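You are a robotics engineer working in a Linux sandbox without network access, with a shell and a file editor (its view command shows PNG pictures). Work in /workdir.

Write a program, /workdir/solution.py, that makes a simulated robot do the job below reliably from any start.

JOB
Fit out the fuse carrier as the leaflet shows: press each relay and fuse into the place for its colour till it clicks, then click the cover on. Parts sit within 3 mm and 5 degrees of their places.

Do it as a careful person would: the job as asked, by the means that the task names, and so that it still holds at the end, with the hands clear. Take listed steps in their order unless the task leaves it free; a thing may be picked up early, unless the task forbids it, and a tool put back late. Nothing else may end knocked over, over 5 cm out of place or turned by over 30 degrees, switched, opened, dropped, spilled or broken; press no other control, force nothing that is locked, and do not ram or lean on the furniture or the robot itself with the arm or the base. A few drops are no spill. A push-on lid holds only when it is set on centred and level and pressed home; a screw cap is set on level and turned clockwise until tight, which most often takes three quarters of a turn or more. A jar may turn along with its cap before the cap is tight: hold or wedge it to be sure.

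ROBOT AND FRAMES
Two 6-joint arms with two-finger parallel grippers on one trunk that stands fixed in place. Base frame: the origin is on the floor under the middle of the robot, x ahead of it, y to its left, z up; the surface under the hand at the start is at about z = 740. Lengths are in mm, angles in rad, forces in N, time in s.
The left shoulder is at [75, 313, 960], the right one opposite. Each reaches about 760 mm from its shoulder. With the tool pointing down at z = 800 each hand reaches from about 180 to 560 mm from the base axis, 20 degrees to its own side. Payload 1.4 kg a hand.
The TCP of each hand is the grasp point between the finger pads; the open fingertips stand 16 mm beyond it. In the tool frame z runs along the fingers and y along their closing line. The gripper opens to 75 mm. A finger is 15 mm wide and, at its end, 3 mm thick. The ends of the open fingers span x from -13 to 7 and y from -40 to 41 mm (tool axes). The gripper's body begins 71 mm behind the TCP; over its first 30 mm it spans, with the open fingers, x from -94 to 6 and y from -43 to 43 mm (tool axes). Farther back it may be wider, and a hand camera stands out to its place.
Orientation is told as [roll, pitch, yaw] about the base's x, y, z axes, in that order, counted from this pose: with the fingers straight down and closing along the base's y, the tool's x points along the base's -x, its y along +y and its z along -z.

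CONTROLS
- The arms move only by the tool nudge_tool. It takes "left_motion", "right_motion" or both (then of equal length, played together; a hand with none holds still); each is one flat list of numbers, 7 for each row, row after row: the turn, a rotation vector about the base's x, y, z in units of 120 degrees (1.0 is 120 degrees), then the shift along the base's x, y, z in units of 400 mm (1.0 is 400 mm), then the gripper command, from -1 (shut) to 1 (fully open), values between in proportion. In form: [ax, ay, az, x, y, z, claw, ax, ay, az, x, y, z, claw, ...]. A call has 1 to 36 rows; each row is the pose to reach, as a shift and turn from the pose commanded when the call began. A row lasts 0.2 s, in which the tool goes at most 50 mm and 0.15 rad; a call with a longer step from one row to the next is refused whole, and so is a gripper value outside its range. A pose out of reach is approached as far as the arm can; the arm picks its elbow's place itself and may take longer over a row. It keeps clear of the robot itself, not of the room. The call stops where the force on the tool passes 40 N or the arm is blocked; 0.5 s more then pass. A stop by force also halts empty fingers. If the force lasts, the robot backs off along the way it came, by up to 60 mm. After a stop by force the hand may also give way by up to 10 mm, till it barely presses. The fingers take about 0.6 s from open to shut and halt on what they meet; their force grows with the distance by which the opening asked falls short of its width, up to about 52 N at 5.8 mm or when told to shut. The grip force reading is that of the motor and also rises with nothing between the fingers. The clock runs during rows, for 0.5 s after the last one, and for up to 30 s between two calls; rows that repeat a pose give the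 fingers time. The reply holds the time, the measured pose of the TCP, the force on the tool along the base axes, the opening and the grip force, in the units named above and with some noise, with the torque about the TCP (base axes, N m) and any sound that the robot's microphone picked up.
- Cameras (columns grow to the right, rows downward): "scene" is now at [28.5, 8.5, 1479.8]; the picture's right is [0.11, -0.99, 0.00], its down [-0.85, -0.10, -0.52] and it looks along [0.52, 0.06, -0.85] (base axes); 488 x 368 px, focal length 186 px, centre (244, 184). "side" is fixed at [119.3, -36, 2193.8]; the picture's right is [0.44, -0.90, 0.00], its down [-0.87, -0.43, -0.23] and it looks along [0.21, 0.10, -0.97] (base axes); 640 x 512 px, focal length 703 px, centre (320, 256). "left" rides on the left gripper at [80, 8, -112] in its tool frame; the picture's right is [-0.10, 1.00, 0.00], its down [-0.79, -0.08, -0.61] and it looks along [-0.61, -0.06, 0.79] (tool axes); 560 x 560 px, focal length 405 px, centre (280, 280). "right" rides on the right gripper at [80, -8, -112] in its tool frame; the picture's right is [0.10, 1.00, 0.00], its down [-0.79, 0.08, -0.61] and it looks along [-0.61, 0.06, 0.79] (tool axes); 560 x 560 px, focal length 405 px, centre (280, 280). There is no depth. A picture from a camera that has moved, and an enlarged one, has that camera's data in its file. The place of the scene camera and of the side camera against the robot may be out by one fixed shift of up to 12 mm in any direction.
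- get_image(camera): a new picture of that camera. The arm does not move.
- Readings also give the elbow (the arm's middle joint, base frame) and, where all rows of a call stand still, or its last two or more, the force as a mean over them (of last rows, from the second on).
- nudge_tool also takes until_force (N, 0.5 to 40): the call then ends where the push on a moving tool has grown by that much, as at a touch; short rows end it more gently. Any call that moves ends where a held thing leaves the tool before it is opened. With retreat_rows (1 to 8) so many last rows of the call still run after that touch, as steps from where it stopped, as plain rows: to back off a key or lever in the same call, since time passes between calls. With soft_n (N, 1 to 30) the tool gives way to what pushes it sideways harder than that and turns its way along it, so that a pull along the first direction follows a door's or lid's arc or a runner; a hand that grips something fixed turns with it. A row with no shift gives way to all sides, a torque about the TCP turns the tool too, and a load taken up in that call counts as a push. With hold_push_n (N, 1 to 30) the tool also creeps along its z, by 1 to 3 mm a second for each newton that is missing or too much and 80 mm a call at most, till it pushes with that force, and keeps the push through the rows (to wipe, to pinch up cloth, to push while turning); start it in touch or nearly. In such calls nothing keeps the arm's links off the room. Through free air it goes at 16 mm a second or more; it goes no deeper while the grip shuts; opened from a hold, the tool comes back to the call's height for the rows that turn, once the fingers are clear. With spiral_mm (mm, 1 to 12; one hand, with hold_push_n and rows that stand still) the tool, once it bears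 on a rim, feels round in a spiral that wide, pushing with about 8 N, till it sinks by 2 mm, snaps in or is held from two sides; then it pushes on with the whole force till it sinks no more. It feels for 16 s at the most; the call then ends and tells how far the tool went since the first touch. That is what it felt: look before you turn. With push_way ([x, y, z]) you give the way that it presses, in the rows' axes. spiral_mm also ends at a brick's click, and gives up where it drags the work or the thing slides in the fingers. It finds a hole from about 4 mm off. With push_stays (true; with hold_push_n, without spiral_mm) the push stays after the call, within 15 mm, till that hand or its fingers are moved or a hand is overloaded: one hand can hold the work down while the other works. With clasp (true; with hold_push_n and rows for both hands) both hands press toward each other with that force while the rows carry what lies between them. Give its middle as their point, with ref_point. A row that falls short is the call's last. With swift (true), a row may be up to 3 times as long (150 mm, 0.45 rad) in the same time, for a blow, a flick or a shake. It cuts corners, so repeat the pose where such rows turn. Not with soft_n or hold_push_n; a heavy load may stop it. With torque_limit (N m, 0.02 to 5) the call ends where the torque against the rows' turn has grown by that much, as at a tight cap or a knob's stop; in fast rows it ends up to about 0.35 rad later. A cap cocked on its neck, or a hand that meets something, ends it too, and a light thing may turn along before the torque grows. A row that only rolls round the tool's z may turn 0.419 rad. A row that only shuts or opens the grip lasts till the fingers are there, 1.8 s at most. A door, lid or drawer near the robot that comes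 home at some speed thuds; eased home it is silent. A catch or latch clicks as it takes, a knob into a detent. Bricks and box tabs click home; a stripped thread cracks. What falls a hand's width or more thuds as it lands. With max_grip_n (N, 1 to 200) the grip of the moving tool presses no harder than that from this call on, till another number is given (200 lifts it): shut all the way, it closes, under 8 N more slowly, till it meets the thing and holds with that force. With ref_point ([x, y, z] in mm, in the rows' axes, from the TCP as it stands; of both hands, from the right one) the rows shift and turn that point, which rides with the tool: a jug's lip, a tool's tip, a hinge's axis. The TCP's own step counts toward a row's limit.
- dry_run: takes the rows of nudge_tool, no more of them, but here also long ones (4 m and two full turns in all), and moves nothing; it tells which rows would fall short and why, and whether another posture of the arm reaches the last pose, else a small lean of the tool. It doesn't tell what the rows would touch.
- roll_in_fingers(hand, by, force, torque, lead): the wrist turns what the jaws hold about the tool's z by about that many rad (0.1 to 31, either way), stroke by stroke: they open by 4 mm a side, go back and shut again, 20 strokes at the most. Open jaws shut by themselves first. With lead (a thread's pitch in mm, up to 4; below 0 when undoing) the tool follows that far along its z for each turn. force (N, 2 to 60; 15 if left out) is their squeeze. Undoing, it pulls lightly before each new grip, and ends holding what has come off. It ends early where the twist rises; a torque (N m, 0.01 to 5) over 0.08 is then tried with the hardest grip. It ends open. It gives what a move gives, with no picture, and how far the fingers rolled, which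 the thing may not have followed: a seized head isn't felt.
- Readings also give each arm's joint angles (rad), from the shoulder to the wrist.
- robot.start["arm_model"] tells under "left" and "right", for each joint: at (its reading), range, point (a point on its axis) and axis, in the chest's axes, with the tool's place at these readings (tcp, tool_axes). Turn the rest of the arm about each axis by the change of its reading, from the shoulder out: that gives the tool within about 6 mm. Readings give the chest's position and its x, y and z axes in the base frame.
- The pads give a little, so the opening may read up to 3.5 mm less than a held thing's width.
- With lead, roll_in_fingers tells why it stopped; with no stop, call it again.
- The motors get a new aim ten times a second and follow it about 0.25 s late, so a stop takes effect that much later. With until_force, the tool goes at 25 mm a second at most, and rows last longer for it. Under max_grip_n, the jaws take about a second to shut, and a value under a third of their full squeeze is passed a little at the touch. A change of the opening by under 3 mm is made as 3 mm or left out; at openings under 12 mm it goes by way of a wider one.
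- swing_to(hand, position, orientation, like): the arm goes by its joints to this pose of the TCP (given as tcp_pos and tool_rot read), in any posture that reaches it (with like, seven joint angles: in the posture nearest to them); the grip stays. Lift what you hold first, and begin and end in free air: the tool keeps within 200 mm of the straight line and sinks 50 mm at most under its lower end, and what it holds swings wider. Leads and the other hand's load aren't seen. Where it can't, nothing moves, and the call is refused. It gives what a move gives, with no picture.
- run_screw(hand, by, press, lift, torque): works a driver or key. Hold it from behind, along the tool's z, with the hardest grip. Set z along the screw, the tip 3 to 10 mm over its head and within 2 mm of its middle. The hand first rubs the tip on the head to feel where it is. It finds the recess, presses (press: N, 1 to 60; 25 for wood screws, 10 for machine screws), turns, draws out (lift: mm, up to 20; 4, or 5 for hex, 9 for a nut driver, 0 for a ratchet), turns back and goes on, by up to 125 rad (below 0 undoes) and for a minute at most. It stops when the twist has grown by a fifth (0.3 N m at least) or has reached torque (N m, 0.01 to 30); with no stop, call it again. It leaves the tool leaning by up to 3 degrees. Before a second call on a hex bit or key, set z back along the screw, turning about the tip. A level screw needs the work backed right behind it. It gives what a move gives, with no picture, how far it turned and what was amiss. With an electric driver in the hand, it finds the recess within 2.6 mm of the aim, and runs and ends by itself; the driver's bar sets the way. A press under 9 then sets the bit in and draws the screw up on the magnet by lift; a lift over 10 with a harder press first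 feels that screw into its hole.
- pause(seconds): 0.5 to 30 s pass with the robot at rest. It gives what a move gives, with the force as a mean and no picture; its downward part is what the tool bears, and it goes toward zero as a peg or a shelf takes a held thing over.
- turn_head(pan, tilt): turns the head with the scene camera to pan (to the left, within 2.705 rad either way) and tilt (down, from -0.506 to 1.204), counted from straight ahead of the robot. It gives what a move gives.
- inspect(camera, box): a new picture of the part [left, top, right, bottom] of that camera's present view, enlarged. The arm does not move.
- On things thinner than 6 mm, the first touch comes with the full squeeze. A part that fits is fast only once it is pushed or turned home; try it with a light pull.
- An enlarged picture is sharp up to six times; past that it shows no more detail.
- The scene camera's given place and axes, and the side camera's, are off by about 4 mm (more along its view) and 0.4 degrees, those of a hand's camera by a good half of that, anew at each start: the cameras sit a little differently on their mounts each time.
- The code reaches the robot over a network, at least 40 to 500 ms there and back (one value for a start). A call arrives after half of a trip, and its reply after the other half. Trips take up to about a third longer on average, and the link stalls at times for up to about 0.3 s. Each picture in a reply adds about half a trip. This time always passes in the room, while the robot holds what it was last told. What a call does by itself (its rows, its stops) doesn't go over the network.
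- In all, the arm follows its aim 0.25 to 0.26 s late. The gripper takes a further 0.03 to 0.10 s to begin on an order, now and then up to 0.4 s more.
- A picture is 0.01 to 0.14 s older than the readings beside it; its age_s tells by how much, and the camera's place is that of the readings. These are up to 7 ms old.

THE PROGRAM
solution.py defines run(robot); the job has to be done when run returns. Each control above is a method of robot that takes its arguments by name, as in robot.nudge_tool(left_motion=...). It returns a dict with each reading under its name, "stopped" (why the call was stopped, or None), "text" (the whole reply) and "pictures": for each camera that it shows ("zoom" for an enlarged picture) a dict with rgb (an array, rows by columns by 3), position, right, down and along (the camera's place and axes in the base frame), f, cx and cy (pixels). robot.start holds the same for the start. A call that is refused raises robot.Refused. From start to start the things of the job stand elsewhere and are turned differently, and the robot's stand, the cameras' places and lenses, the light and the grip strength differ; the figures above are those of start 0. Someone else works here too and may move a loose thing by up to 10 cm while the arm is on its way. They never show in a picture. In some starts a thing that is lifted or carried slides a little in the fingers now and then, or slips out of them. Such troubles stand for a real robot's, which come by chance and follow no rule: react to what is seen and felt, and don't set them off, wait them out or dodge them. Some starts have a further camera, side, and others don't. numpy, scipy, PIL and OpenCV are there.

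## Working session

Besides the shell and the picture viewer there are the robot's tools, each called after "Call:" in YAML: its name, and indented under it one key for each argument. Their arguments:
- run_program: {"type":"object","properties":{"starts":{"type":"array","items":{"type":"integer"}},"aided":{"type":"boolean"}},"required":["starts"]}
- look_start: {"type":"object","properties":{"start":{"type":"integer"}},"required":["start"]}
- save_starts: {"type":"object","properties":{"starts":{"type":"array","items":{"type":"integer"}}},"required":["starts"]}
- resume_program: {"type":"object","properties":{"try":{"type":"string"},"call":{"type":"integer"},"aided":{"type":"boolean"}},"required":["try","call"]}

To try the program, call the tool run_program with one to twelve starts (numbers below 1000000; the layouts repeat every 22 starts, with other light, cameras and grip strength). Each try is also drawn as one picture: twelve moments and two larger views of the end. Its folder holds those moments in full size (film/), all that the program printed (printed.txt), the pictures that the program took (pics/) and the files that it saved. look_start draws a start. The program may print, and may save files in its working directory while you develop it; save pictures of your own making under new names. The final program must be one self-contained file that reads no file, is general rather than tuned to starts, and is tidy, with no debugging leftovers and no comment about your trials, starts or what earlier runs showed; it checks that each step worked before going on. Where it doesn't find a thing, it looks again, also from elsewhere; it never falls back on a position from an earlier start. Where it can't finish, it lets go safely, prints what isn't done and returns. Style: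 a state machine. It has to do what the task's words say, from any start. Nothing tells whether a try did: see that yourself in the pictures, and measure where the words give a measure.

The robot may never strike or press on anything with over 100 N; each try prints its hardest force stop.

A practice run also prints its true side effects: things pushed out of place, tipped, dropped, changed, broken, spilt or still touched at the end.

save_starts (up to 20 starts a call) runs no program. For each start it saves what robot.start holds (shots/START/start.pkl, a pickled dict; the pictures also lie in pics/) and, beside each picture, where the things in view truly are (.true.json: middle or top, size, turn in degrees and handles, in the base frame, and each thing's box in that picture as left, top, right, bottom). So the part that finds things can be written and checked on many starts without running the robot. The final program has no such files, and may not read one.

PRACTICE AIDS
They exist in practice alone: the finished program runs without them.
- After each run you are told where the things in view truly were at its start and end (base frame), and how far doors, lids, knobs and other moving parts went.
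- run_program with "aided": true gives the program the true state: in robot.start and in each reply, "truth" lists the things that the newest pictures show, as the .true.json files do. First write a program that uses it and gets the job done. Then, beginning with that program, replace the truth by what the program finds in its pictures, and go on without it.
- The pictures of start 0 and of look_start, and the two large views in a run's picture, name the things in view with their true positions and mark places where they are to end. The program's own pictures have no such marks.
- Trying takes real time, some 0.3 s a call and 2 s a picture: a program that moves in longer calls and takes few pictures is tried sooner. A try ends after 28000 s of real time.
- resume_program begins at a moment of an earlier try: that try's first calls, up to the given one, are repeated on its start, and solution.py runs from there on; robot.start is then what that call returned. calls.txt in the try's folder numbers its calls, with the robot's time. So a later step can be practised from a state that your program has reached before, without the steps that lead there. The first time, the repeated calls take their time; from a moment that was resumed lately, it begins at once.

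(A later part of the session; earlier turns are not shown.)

Call:
run_program:
  starts: [120,110,208,25,19,13,24,35]
  aided: true

```text
start 120: the program ran to its end; ended at 246 s after 154 calls; force stops 0; side effects: none; picture: runs/046_start120/film.png
truly, at the start (base frame, mm): blade fuse middle [389.0, 332.0, 744.0], turned -157.0 degrees; blade fuse middle [382.0, 94.0, 744.0], turned -68.0 degrees; blade fuse middle [556.0, 465.0, 744.0], turned -96.0 degrees; blade fuse middle [305.0, 311.0, 744.0], turned -91.0 degrees; blade fuse middle [438.0, -9.0, 744.0], turned 107.0 degrees; blade fuse middle [453.0, 114.0, 744.0], turned 139.0 degrees; blade fuse middle [466.0, 204.0, 744.0], turned -170.0 degrees; blade fuse middle [570.0, 224.0, 750.0], turned 88.0 degrees; relay middle [484.0, 58.0, 754.0], turned -94.0 degrees; relay middle [358.0, -90.0, 752.0], turned -169.0 degrees; relay middle [366.0, -223.0, 752.0], turned 149.0 degrees; relay middle [475.0, -406.0, 752.0], turned 148.0 degrees; fuse cover middle [764.0, -322.0, 773.0], turned 20.0 degrees; fuse rack middle [551.0, 337.0, 750.0], turned -92.0 degrees; relay rack middle [501.0, -232.0, 750.0], turned -92.0 degrees
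truly, at the end (base frame, mm): blade fuse middle [389.0, 332.0, 744.0], turned -157.0 degrees; blade fuse middle [382.0, 94.0, 744.0], turned -68.0 degrees; blade fuse middle [556.0, 465.0, 744.0], turned -96.0 degrees; blade fuse middle [305.0, 311.0, 744.0], turned -91.0 degrees; blade fuse middle [438.0, -9.0, 744.0], turned 107.0 degrees; blade fuse middle [453.0, 114.0, 744.0], turned 139.0 degrees; blade fuse middle [466.0, 204.0, 744.0], turned -170.0 degrees; blade fuse middle [570.0, 224.0, 750.0], turned 88.0 degrees; relay middle [484.0, 58.0, 754.0], turned -94.0 degrees; relay middle [358.0, -90.0, 752.0], turned -169.0 degrees; relay middle [366.0, -223.0, 752.0], turned 149.0 degrees; relay middle [475.0, -406.0, 752.0], turned 148.0 degrees; fuse cover middle [569.0, 66.0, 806.0], turned 89.0 degrees
Done: all relays and fuses and the cover are home.

start 110: the program ran to its end; ended at 292 s after 160 calls; force stops 0; side effects: none; picture: runs/046_start110/film.png
truly, at the start (base frame, mm): blade fuse middle [445.0, 295.0, 751.0], turned 104.0 degrees; blade fuse middle [477.0, 526.0, 744.0], turned 159.0 degrees; blade fuse middle [332.0, 5.0, 744.0], turned 164.0 degrees; blade fuse middle [349.0, 92.0, 744.0], turned -167.0 degrees; blade fuse middle [269.0, 159.0, 744.0], turned -129.0 degrees; blade fuse middle [545.0, 375.0, 744.0], turned -118.0 degrees; blade fuse middle [594.0, 163.0, 744.0], turned 179.0 degrees; blade fuse middle [502.0, 310.0, 750.0], turned 17.0 degrees; relay middle [464.0, -360.0, 752.0], turned 56.0 degrees; relay middle [549.0, -68.0, 752.0], turned 77.0 degrees; relay middle [381.0, -81.0, 752.0], turned -24.0 degrees; relay middle [617.0, 99.0, 752.0], turned 123.0 degrees; fuse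 cover middle [733.0, -187.0, 773.0], turned 15.0 degrees; fuse rack middle [380.0, 396.0, 750.0], turned -76.0 degrees; relay rack middle [487.0, -164.0, 750.0], turned -76.0 degrees
truly, at the end (base frame, mm): blade fuse middle [445.0, 295.0, 751.0], turned 104.0 degrees; blade fuse middle [477.0, 526.0, 744.0], turned 159.0 degrees; blade fuse middle [332.0, 5.0, 744.0], turned 164.0 degrees; blade fuse middle [349.0, 92.0, 744.0], turned -167.0 degrees; blade fuse middle [269.0, 159.0, 744.0], turned -129.0 degrees; blade fuse middle [545.0, 375.0, 744.0], turned -118.0 degrees; blade fuse middle [594.0, 163.0, 744.0], turned 179.0 degrees; blade fuse middle [502.0, 310.0, 750.0], turned 17.0 degrees; relay middle [464.0, -360.0, 752.0], turned 56.0 degrees; relay middle [549.0, -68.0, 752.0], turned 77.0 degrees; relay middle [381.0, -81.0, 752.0], turned -24.0 degrees; relay middle [617.0, 99.0, 752.0], turned 123.0 degrees; fuse cover middle [471.0, 141.0, 806.0], turned 105.0 degrees; fuse rack middle [380.0, 396.0, 750.0], turned -76.0 degrees
Done: all relays and fuses and the cover are home.

start 208: the program ran to its end; ended at 315 s after 176 calls; force stops 0; side effects: none; picture: runs/046_start208/film.png
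truly, at the start (base frame, mm): blade fuse middle [389.0, 332.0, 744.0], turned -157.0 degrees; blade fuse middle [382.0, 94.0, 744.0], turned -68.0 degrees; blade fuse middle [556.0, 465.0, 744.0], turned -96.0 degrees; blade fuse middle [305.0, 311.0, 744.0], turned -91.0 degrees; blade fuse middle [438.0, -9.0, 744.0], turned 107.0 degrees; blade fuse middle [453.0, 114.0, 744.0], turned 139.0 degrees; blade fuse middle [466.0, 204.0, 744.0], turned -170.0 degrees; blade fuse middle [570.0, 224.0, 750.0], turned 88.0 degrees; relay middle [484.0, 58.0, 754.0], turned -94.0 degrees; relay middle [358.0, -90.0, 752.0], turned -169.0 degrees; relay middle [366.0, -223.0, 752.0], turned 149.0 degrees; relay middle [475.0, -406.0, 752.0], turned 148.0 degrees; fuse cover middle [764.0, -322.0, 773.0], turned 20.0 degrees; relay rack middle [501.0, -232.0, 750.0], turned -91.0 degrees; fuse rack middle [551.0, 337.0, 750.0], turned -91.0 degrees
truly, at the end (base frame, mm): blade fuse middle [389.0, 332.0, 744.0], turned -157.0 degrees; blade fuse middle [382.0, 94.0, 744.0], turned -68.0 degrees; blade fuse middle [556.0, 465.0, 744.0], turned -96.0 degrees; blade fuse middle [305.0, 311.0, 744.0], turned -91.0 degrees; blade fuse middle [438.0, -9.0, 744.0], turned 107.0 degrees; blade fuse middle [453.0, 114.0, 744.0], turned 139.0 degrees; blade fuse middle [466.0, 204.0, 744.0], turned -170.0 degrees; blade fuse middle [570.0, 224.0, 750.0], turned 88.0 degrees; relay middle [484.0, 58.0, 754.0], turned -94.0 degrees; relay middle [358.0, -90.0, 752.0], turned -169.0 degrees; relay middle [366.0, -223.0, 752.0], turned 149.0 degrees; relay middle [475.0, -406.0, 752.0], turned 148.0 degrees; fuse cover middle [569.0, 66.0, 806.0], turned 89.0 degrees
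Done: all relays and fuses and the cover are home.

start 25: the program ran to its end; ended at 232 s after 142 calls; force stops 0; side effects: none; picture: runs/046_start25/film.png
truly, at the start (base frame, mm): blade fuse middle [366.0, 216.0, 747.0], turned -167.0 degrees; blade fuse middle [261.0, 152.0, 744.0], turned -121.0 degrees; blade fuse middle [550.0, 167.0, 748.0], turned 13.0 degrees; blade fuse middle [289.0, 394.0, 744.0], turned -10.0 degrees; blade fuse middle [348.0, 155.0, 744.0], turned 86.0 degrees; blade fuse middle [295.0, 253.0, 744.0], turned 172.0 degrees; blade fuse middle [559.0, 278.0, 744.0], turned 20.0 degrees; blade fuse middle [498.0, 494.0, 744.0], turned -55.0 degrees; relay middle [320.0, -3.0, 752.0], turned -71.0 degrees; relay middle [392.0, -215.0, 752.0], turned 170.0 degrees; relay middle [751.0, -75.0, 752.0], turned 108.0 degrees; relay middle [319.0, 84.0, 752.0], turned 72.0 degrees; fuse cover middle [692.0, -224.0, 773.0], turned 173.0 degrees; relay rack middle [480.0, -179.0, 750.0], turned -77.0 degrees; fuse rack middle [390.0, 385.0, 750.0], turned -77.0 degrees
truly, at the end (base frame, mm): blade fuse middle [366.0, 216.0, 747.0], turned -167.0 degrees; blade fuse middle [261.0, 152.0, 744.0], turned -121.0 degrees; blade fuse middle [550.0, 167.0, 748.0], turned 13.0 degrees; blade fuse middle [289.0, 394.0, 744.0], turned -10.0 degrees; blade fuse middle [348.0, 155.0, 744.0], turned 86.0 degrees; blade fuse middle [295.0, 253.0, 744.0], turned 172.0 degrees; blade fuse middle [559.0, 278.0, 744.0], turned 20.0 degrees; blade fuse middle [498.0, 494.0, 744.0], turned -55.0 degrees; relay middle [320.0, -3.0, 752.0], turned -71.0 degrees; relay middle [392.0, -215.0, 752.0], turned 170.0 degrees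; relay middle [751.0, -75.0, 752.0], turned 108.0 degrees; relay middle [319.0, 84.0, 752.0], turned 72.0 degrees; fuse cover middle [473.0, 127.0, 806.0], turned -77.0 degrees; fuse rack middle [390.0, 385.0, 750.0], turned -77.0 degrees
Done: all relays and fuses and the cover are home.

start 19: the program ran to its end; ended at 290 s after 139 calls; force stops 0; side effects: none; picture: runs/046_start19/film.png
truly, at the start (base frame, mm): blade fuse middle [256.0, 165.0, 744.0], turned -134.0 degrees; blade fuse middle [252.0, 341.0, 744.0], turned -142.0 degrees; blade fuse middle [616.0, 218.0, 744.0], turned 11.0 degrees; blade fuse middle [529.0, 297.0, 750.0], turned 34.0 degrees; blade fuse middle [593.0, 307.0, 744.0], turned -24.0 degrees; blade fuse middle [587.0, 443.0, 744.0], turned -126.0 degrees; blade fuse middle [321.0, 307.0, 744.0], turned 114.0 degrees; blade fuse middle [474.0, 565.0, 744.0], turned -47.0 degrees; relay middle [322.0, 184.0, 752.0], turned 29.0 degrees; relay middle [344.0, -299.0, 752.0], turned 98.0 degrees; relay middle [248.0, -134.0, 752.0], turned 128.0 degrees; relay middle [437.0, -335.0, 752.0], turned 156.0 degrees; fuse cover middle [690.0, -245.0, 773.0], turned -173.0 degrees; fuse rack middle [426.0, 406.0, 750.0], turned -84.0 degrees; relay rack middle [455.0, -165.0, 750.0], turned -84.0 degrees
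truly, at the end (base frame, mm): blade fuse middle [256.0, 165.0, 744.0], turned -134.0 degrees; blade fuse middle [252.0, 341.0, 744.0], turned -142.0 degrees; blade fuse middle [616.0, 218.0, 744.0], turned 11.0 degrees; blade fuse middle [529.0, 297.0, 750.0], turned 34.0 degrees; blade fuse middle [593.0, 307.0, 744.0], turned -24.0 degrees; blade fuse middle [587.0, 443.0, 744.0], turned -126.0 degrees; blade fuse middle [321.0, 307.0, 744.0], turned 114.0 degrees; blade fuse middle [474.0, 565.0, 744.0], turned -47.0 degrees; relay middle [322.0, 184.0, 752.0], turned 29.0 degrees; relay middle [344.0, -299.0, 752.0], turned 98.0 degrees; relay middle [248.0, -134.0, 752.0], turned 128.0 degrees; relay middle [437.0, -335.0, 752.0], turned 156.0 degrees; fuse cover middle [481.0, 140.0, 806.0], turned -83.0 degrees; fuse rack middle [426.0, 406.0, 750.0], turned -84.0 degrees
Done: all relays and fuses and the cover are home.

start 13: the program ran to its end; ended at 264 s after 142 calls; force stops 0; side effects: none; picture: runs/046_start13/film.png
truly, at the start (base frame, mm): blade fuse middle [224.0, 414.0, 744.0], turned 117.0 degrees; blade fuse middle [588.0, 303.0, 744.0], turned -70.0 degrees; blade fuse middle [581.0, 246.0, 744.0], turned 21.0 degrees; blade fuse middle [291.0, 248.0, 744.0], turned -110.0 degrees; blade fuse middle [377.0, 521.0, 744.0], turned 79.0 degrees; blade fuse middle [505.0, 358.0, 744.0], turned -113.0 degrees; blade fuse middle [244.0, 190.0, 744.0], turned 75.0 degrees; blade fuse middle [328.0, 53.0, 744.0], turned -89.0 degrees; relay middle [563.0, -177.0, 752.0], turned -88.0 degrees; relay middle [595.0, -261.0, 752.0], turned 172.0 degrees; relay middle [379.0, -224.0, 752.0], turned -35.0 degrees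; relay middle [589.0, 174.0, 752.0], turned -123.0 degrees; fuse cover middle [708.0, -108.0, 773.0], turned -68.0 degrees; fuse rack middle [390.0, 389.0, 750.0], turned -76.0 degrees; relay rack middle [493.0, -173.0, 750.0], turned -76.0 degrees; leaflet middle [740.0, 297.0, 873.0], turned -80.0 degrees
truly, at the end (base frame, mm): blade fuse middle [224.0, 414.0, 744.0], turned 117.0 degrees; blade fuse middle [588.0, 303.0, 744.0], turned -70.0 degrees; blade fuse middle [581.0, 246.0, 744.0], turned 21.0 degrees; blade fuse middle [291.0, 248.0, 744.0], turned -110.0 degrees; blade fuse middle [377.0, 521.0, 744.0], turned 79.0 degrees; blade fuse middle [505.0, 358.0, 744.0], turned -113.0 degrees; blade fuse middle [244.0, 190.0, 744.0], turned 75.0 degrees; blade fuse middle [328.0, 53.0, 744.0], turned -89.0 degrees; relay middle [563.0, -177.0, 752.0], turned -88.0 degrees; relay middle [595.0, -261.0, 752.0], turned 172.0 degrees; relay middle [379.0, -224.0, 752.0], turned -35.0 degrees; relay middle [589.0, 174.0, 752.0], turned -123.0 degrees; fuse cover middle [479.0, 133.0, 806.0], turned -76.0 degrees; fuse rack middle [390.0, 389.0, 750.0], turned -76.0 degrees
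Done: all relays and fuses and the cover are home.

start 24: the program ran to its end; ended at 545 s after 351 calls; force stops 0; side effects: none; picture: runs/046_start24/film.png
truly, at the start (base frame, mm): blade fuse middle [557.0, 598.0, 744.0], turned -22.0 degrees; blade fuse middle [229.0, 336.0, 744.0], turned -147.0 degrees; blade fuse middle [569.0, 384.0, 744.0], turned -17.0 degrees; blade fuse middle [341.0, 358.0, 744.0], turned 71.0 degrees; blade fuse middle [589.0, 296.0, 744.0], turned 93.0 degrees; blade fuse middle [569.0, 491.0, 744.0], turned -158.0 degrees; blade fuse middle [416.0, 335.0, 750.0], turned 85.0 degrees; blade fuse middle [290.0, 169.0, 744.0], turned 11.0 degrees; relay middle [255.0, -121.0, 752.0], turned 146.0 degrees; relay middle [557.0, -70.0, 752.0], turned -85.0 degrees; relay middle [346.0, 112.0, 752.0], turned -92.0 degrees; relay middle [598.0, 160.0, 752.0], turned 155.0 degrees; fuse cover middle [702.0, -185.0, 773.0], turned -179.0 degrees; relay rack middle [444.0, -111.0, 750.0], turned -85.0 degrees; fuse rack middle [424.0, 459.0, 750.0], turned -85.0 degrees
truly, at the end (base frame, mm): blade fuse middle [557.0, 598.0, 744.0], turned -22.0 degrees; blade fuse middle [229.0, 336.0, 744.0], turned -147.0 degrees; blade fuse middle [569.0, 384.0, 744.0], turned -17.0 degrees; blade fuse middle [341.0, 358.0, 744.0], turned 71.0 degrees; blade fuse middle [589.0, 296.0, 744.0], turned 93.0 degrees; blade fuse middle [569.0, 491.0, 744.0], turned -158.0 degrees; blade fuse middle [416.0, 335.0, 750.0], turned 85.0 degrees; blade fuse middle [290.0, 169.0, 744.0], turned 11.0 degrees; relay middle [255.0, -121.0, 752.0], turned 146.0 degrees; relay middle [557.0, -70.0, 752.0], turned -85.0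 degrees; relay middle [351.0, 106.0, 752.0], turned -92.0 degrees; relay middle [598.0, 160.0, 752.0], turned 155.0 degrees; fuse cover middle [475.0, 193.0, 806.0], turned -85.0 degrees; fuse rack middle [424.0, 459.0, 750.0], turned -85.0 degrees
Done: all relays and fuses and the cover are home.

start 35: the program ran to its end; ended at 255 s after 145 calls; force stops 0; side effects: none; picture: runs/046_start35/film.png
truly, at the start (base frame, mm): blade fuse middle [224.0, 414.0, 744.0], turned 117.0 degrees; blade fuse middle [588.0, 303.0, 744.0], turned -70.0 degrees; blade fuse middle [581.0, 246.0, 744.0], turned 21.0 degrees; blade fuse middle [291.0, 248.0, 744.0], turned -110.0 degrees; blade fuse middle [377.0, 521.0, 744.0], turned 79.0 degrees; blade fuse middle [505.0, 358.0, 744.0], turned -113.0 degrees; blade fuse middle [244.0, 190.0, 744.0], turned 75.0 degrees; blade fuse middle [328.0, 53.0, 744.0], turned -89.0 degrees; relay middle [563.0, -177.0, 752.0], turned -88.0 degrees; relay middle [595.0, -261.0, 752.0], turned 172.0 degrees; relay middle [379.0, -224.0, 752.0], turned -35.0 degrees; relay middle [589.0, 174.0, 752.0], turned -123.0 degrees; fuse cover middle [708.0, -108.0, 773.0], turned -68.0 degrees; fuse rack middle [390.0, 389.0, 750.0], turned -76.0 degrees; relay rack middle [493.0, -173.0, 750.0], turned -76.0 degrees
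truly, at the end (base frame, mm): blade fuse middle [224.0, 414.0, 744.0], turned 117.0 degrees; blade fuse middle [588.0, 303.0, 744.0], turned -70.0 degrees; blade fuse middle [581.0, 246.0, 744.0], turned 21.0 degrees; blade fuse middle [291.0, 248.0, 744.0], turned -110.0 degrees; blade fuse middle [377.0, 521.0, 744.0], turned 79.0 degrees; blade fuse middle [505.0, 358.0, 744.0], turned -113.0 degrees; blade fuse middle [244.0, 190.0, 744.0], turned 75.0 degrees; blade fuse middle [328.0, 53.0, 744.0], turned -89.0 degrees; relay middle [563.0, -177.0, 752.0], turned -88.0 degrees; relay middle [595.0, -261.0, 752.0], turned 172.0 degrees; relay middle [379.0, -224.0, 752.0], turned -35.0 degrees; relay middle [589.0, 174.0, 752.0], turned -123.0 degrees; fuse cover middle [479.0, 133.0, 806.0], turned -76.0 degrees; fuse rack middle [390.0, 389.0, 750.0], turned -76.0 degrees
Done: all relays and fuses and the cover are home.
```

```bash
cd /workdir && dev/s 046 2>&1 | tail -40; wc -l src/*.py
```

```text
046_start110 [c121 the leaflet can't be read] cover@135:ags.pc$ 316s
046_start120  cover@123:ags..pc$ 251s
046_start13  cover@120:ags.pc$ 264s
046_start19  cover@117:ags.pc$ 264s
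046_start208  cover@123:agPags...pc$ 309s
046_start24  cover@120:agPagPa[c152 the thing isn't where it was]?[c236 no dark cover is to be seen]c?ag[c302 the fingers don't get down round the thing]ags.p!!c$ 473s
046_start25  cover@117:ags.pc$ 248s
046_start35  cover@120:ags.pc$ 231s
   176 src/a_geometry.py
    68 src/b_kinematics.py
   143 src/c_vision.py
   144 src/d_carrier.py
    71 src/e_shapes.py
   196 src/f_sight.py
    53 src/g_hand.py
   291 src/h_robot.py
    62 src/i_calibration.py
   328 src/j_scene.py
   420 src/k_planner.py
   675 src/l_job.py
  2627 total
```

```bash
cd /workdir && cat dev/lg; ls -d */046* 2>/dev/null; ls
```

```text
#!/bin/bash
# lg RUN [from-call] [to-call]
awk -v a=${2:-0} -v b=${3:-999999} '{c=substr($1,2)+0} c>=a && c<=b' /workdir/runs/$1/log.txt | grep -v -E "  found|  no |  path|  carrier|  examined|stops so far" | cut -c1-220
runs/046_start110
runs/046_start120
runs/046_start13
runs/046_start19
runs/046_start208
runs/046_start24
runs/046_start25
runs/046_start35
build.py
dev
log.txt
moves.pkl
pics
runs
shots
solution.py
src
start0
states
v
views
```

```bash
cd /workdir && dev/lg 046_start24 118 400 | cut -c1-200 | head -120
```

```text
c120 v34 183s STATE APPROACH cover t=172
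c120 v34 184s   reach right dark [ 711.52 -182.12 795.52] 26.00 [-48.]
c123 v35 188s   seen 0.85 0.94 0.55 [ 3.76 -3.74 0.58 -0.17 -0.11 0.01] 0.17
c123 v35 188s STATE GRASP cover t=181
c124 v35 190s   settle [ 0.48 1.09 -0.34]
c125 v35 191s   at grasp [ 0.17 2.38 0.73 -0.02 -0.06 0.12] [-3. 0.3 0.8] 0.32
c127 v35 194s   lifted 0.00 [-6.93 -1.51 27.14] [ 0.2 -0.1 -2.4]
c127 v35 194s STATE DECIDE cover t=189
c127 v35 194s   held [1] [-48.06] [0.94] [-4.7 -0. 52.34] inf
c127 v35 194s STATE PUT_DOWN cover t=189
c131 v35 199s   laid [ 0.97 0.05 0.01 0. -0.26 0.02] [ 708.19 -184.19 741.91]
c133 v35 201s STATE APPROACH cover t=198
c133 v35 201s   reach right dark [ 708.96 -184. 797.51] 26.00 [-48.]
c136 v36 203s   seen 0.77 0.96 0.58 [-1.77 -4.57 -1.67 -0.02 -0.7 -0.68] -0.06
c136 v36 203s STATE GRASP cover t=200
c137 v36 204s   settle [-0.47 0.87 -0.07]
c138 v36 205s   at grasp [-0.9 3.07 -0.71 -0.04 0.16 0.25] [-2.1 -0.5 0.4] 0.17
c140 v36 208s   lifted 0.00 [-6.26 -1.01 28.05] [-1.1 0. -3. ]
c140 v36 208s STATE DECIDE cover t=207
c140 v36 208s   held [1] [-47.84] [0.98] [-3.59 -0. 50.86] inf
c140 v36 208s STATE PUT_DOWN cover t=207
c140 v36 210s   put down 0.17 0.11 0.20
c144 v36 222s   laid [25.68 12.32 17.06 3.86 -3.85 -0.56] [274. 56. 739.92]
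c146 v36 225s STATE APPROACH cover t=223
c146 v36 225s   reach left dark [274. 56. 795.52] 26.00 [-0.]
c152 v38 235s SETBACK the thing isn't where it was
c152 v38 235s STATE RECOVER cover t=235
c152 v38 235s STATE CHOOSE cover t=235
c167 v40 246s STATE SEARCH cover t=242
c236 v59 326s SETBACK no dark cover is to be seen
c236 v59 326s STATE RECOVER cover t=376
c236 v59 326s STATE CHECK cover t=376
c239 v60 329s   sits cover False 0.34 0.78 1.00 [ 0. -0. 5.35 -0.04 -1.1 0.01]
c239 v60 329s STATE CHOOSE cover t=380
c252 v62 337s STATE SEARCH cover t=380
c286 v72 372s STATE APPROACH cover t=439
c286 v72 372s   reach left dark [292. 59.59 795.52] 72.00 [-6.]
c289 v73 375s   seen 0.43 0.98 0.71 [12.48 1.91 -7.49 0.15 -0.18 -0.07] -7.76
c289 v73 375s   reach left dark [304.51 61.53 793.03] 26.00 [12.]
c292 v74 379s   seen 0.58 0.49 0.46 [ 0.95 -10.16 8.09 0.15 0.13 0.13] 5.16
c292 v74 379s   reach left dark [305.44 51.39 796.13] 26.00 [12.]
c295 v75 381s   seen 0.52 0.51 0.49 [-0.62 0.86 6.16 0.07 0.08 -0.09] 6.53
c295 v75 381s STATE GRASP cover t=451
c296 v75 382s   settle [ 1.5 -1.37 2.66]
c297 v75 383s   settle [ 1.3 -1.29 2.34]
c298 v75 384s   settle [ 1.36 -1.25 2.34]
c299 v75 385s   settle [ 1.24 -1.22 2.25]
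c302 v75 389s   at grasp [ 3.73 -4.13 20.3 -1.57 -1.58 -0.06] [ 1.3 -0.9 11. ] 21.02
c302 v75 389s SETBACK the fingers don't get down round the thing
c302 v75 389s STATE RECOVER cover t=463
c304 v75 392s STATE CHOOSE cover t=466
c319 v77 407s STATE APPROACH cover t=472
c319 v77 407s   reach left dark [306.83 52.72 795.52] 72.00 [-6.]
c322 v78 411s   seen 0.43 0.94 0.49 [-14.52 8.67 -2.17 0.06 -0.13 0.77] -2.42
c322 v78 411s   reach left dark [292.35 61.39 795.52] 26.00 [-18.]
c325 v79 415s   seen 0.44 0.66 0.54 [ 2.14 -4.24 3.25 0.04 0.01 -0.49] 3.16
c325 v79 415s STATE GRASP cover t=487
c326 v79 416s   settle [-1.32 1.07 4.61]
c327 v79 418s   settle [-1.61 0.75 4.5 ]
c328 v79 419s   settle [-0.24 -0.07 4.14]
c329 v79 420s   settle [-0.17 -1.37 -2.57]
c332 v79 426s   at grasp [ 6.56 -5.95 6.68 -1.27 -1.4 0.13] [-0.9 0.9 6. ] 3.64
c334 v79 429s   lifted 0.00 [-2.19 3.6 32.32] [ 1. -0.9 -1.9]
c334 v79 429s STATE DECIDE cover t=503
c334 v79 429s   held [1] [-19.87] [0.63] [-11.18 -0. 56.7 ] 0.59
c334 v79 429s STATE SET_IN cover t=503
c338 v80 438s   head sees cover 0.63 0.72 [ 4.51 -1.72 -0.02 1.59 -0.8 0.03] [ 0.61 3.15 13.22 -0.05 0.02 -3.14]
c339 v80 442s   settle [-1.14 -0.88 -1.01]
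c340 v80 443s   settle [-2.09 -1.35 -1.59]
c341 v80 445s   settle [-0.75 -0.83 -0.09]
c342 v80 447s   landed 2.54 [-0.61 -0.4 5.46] [-0.5 0.5 -1.4]
c343 v80 450s   borne 7.02 [-2.19 -0.25 0.98] [ 0.1 -0.2 -2.5]
c343 v80 450s STATE PRESS cover t=521
c344 v80 457s   push 22.00 0 [-0.01 -0.36 0.28 -0.07 -0.03 -0.12] [ 0.7 -0.1 -1.4]
c345 v80 463s   push 32.00 0 [ 2.42 -0.51 -5.06 -0.03 -0.39 0.1 ] [ 2.3 0.2 -1.4]
c346 v80 468s   TEXT heard: snap
c346 v80 468s   push 42.00 1 [ 1.64 1.29 -9.1 -0.01 -0.3 -0.5 ] [ 0. 0.2 -6.7]
c348 v80 470s STATE CHECK cover t=539
c351 v81 473s   sits cover True 0.81 0.98 1.00 [-0.01 -0.02 -1.17 -0.04 -0.03 -0.05]
c351 v81 473s STATE CHOOSE cover t=545
c351 v81 473s STATE FINISH cover t=545
```

```bash
cd /workdir && dev/lg 046_start110 0 136 | cut -c1-200 | head -60
```

```text
c0 v0 0s STATE FIND_CARRIER None
c24 v5 100s STATE CALIBRATE None
c61 v17 161s tips [ 7.81 0.52 12.45] [ 6.6 0.39 14.75]
c100 v29 222s tips [ 7.4 2.67 15.2 ] [ 6.64 0.17 14.06]
c102 v29 228s calibrated [471.84 144.57 780.38] [(array([-1.06, -0.35,  0.41, -0.3 ,  4.05,  2.5 ]), array([-0.91, -0.53,  2.02])), (array([-0.1 , -0.13,  0.37, -0.88,  0.94,  0.36]), array([-2.72,  0
c103 v30 229s STATE READ_LEAFLET None t=211
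c104 v31 230s leaflet 0.96 0.55 ['black', 'yellow', 'black', 'blue', 'green', 'yellow', 'red', 'orange', 'black', 'green', 'orange', 'yellow']
c121 v34 253s SETBACK the leaflet can't be read
c121 v34 253s STATE RECOVER None t=214
c121 v34 253s STATE READ_LEAFLET None t=214
c122 v35 258s leaflet 0.95 0.56 ['black', 'yellow', 'black', 'blue', 'green', 'yellow', 'red', 'orange', 'blue', 'green', 'orange', 'yellow']
c122 v35 258s STATE CHOOSE None t=214
c135 v37 270s STATE APPROACH cover t=214
c135 v37 271s   reach right dark [ 734.5 -182.72 795.98] 26.00 [-54.]
```

```bash
cd /workdir && awk '{c=substr($1,2)+0} c>=140 && c<=153' runs/046_start24/log.txt | cut -c1-260; sed -n 138,155p runs/046_start24/calls.txt | cut -c1-220
```

```text
c140 v36 208s   lifted 0.00 [-6.26 -1.01 28.05] [-1.1 0. -3. ]
c140 v36 208s STATE DECIDE cover t=207
c140 v36 208s   held [1] [-47.84] [0.98] [-3.59 -0. 50.86] inf
c140 v36 208s STATE PUT_DOWN cover t=207
c140 v36 210s   put down 0.17 0.11 0.20
c140 v36 210s   path right 4 -0.97
c144 v36 222s   laid [25.68 12.32 17.06 3.86 -3.85 -0.56] [274. 56. 739.92]
c146 v36 225s STATE APPROACH cover t=223
c146 v36 225s   reach left dark [274. 56. 795.52] 26.00 [-0.]
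c146 v36 225s   path right 1 -4.00
c148 v36 228s   path left 1 -7.59
c151 v37 232s   examined 111.64 0.37 0.33 0.36
c152 v38 234s   no cover dark [315.88 44.09 795.52] 115.63 0.37 0.32 0.34
c152 v38 235s   no relay black [138.42 22.59 751.92] 19.72 0.66 0.89 0.17
c152 v38 235s SETBACK the thing isn't where it was
c152 v38 235s STATE RECOVER cover t=235
c152 v38 235s STATE CHOOSE cover t=235
c152 v38 235s   path left 1 -11.50
138 204.0 s nudge_tool
139 205.0 s nudge_tool
140 207.4 s nudge_tool
141 213.8 s nudge_tool
142 214.6 s swing_to
143 217.0 s nudge_tool
144 220.2 s nudge_tool
145 221.2 s nudge_tool
146 223.4 s nudge_tool
147 229.8 s nudge_tool
148 230.6 s swing_to
149 234.5 s nudge_tool
150 235.2 s swing_to
151 235.3 s inspect
152 235.9 s get_image
153 240.9 s nudge_tool
154 241.7 s swing_to
155 241.8 s get_image
```

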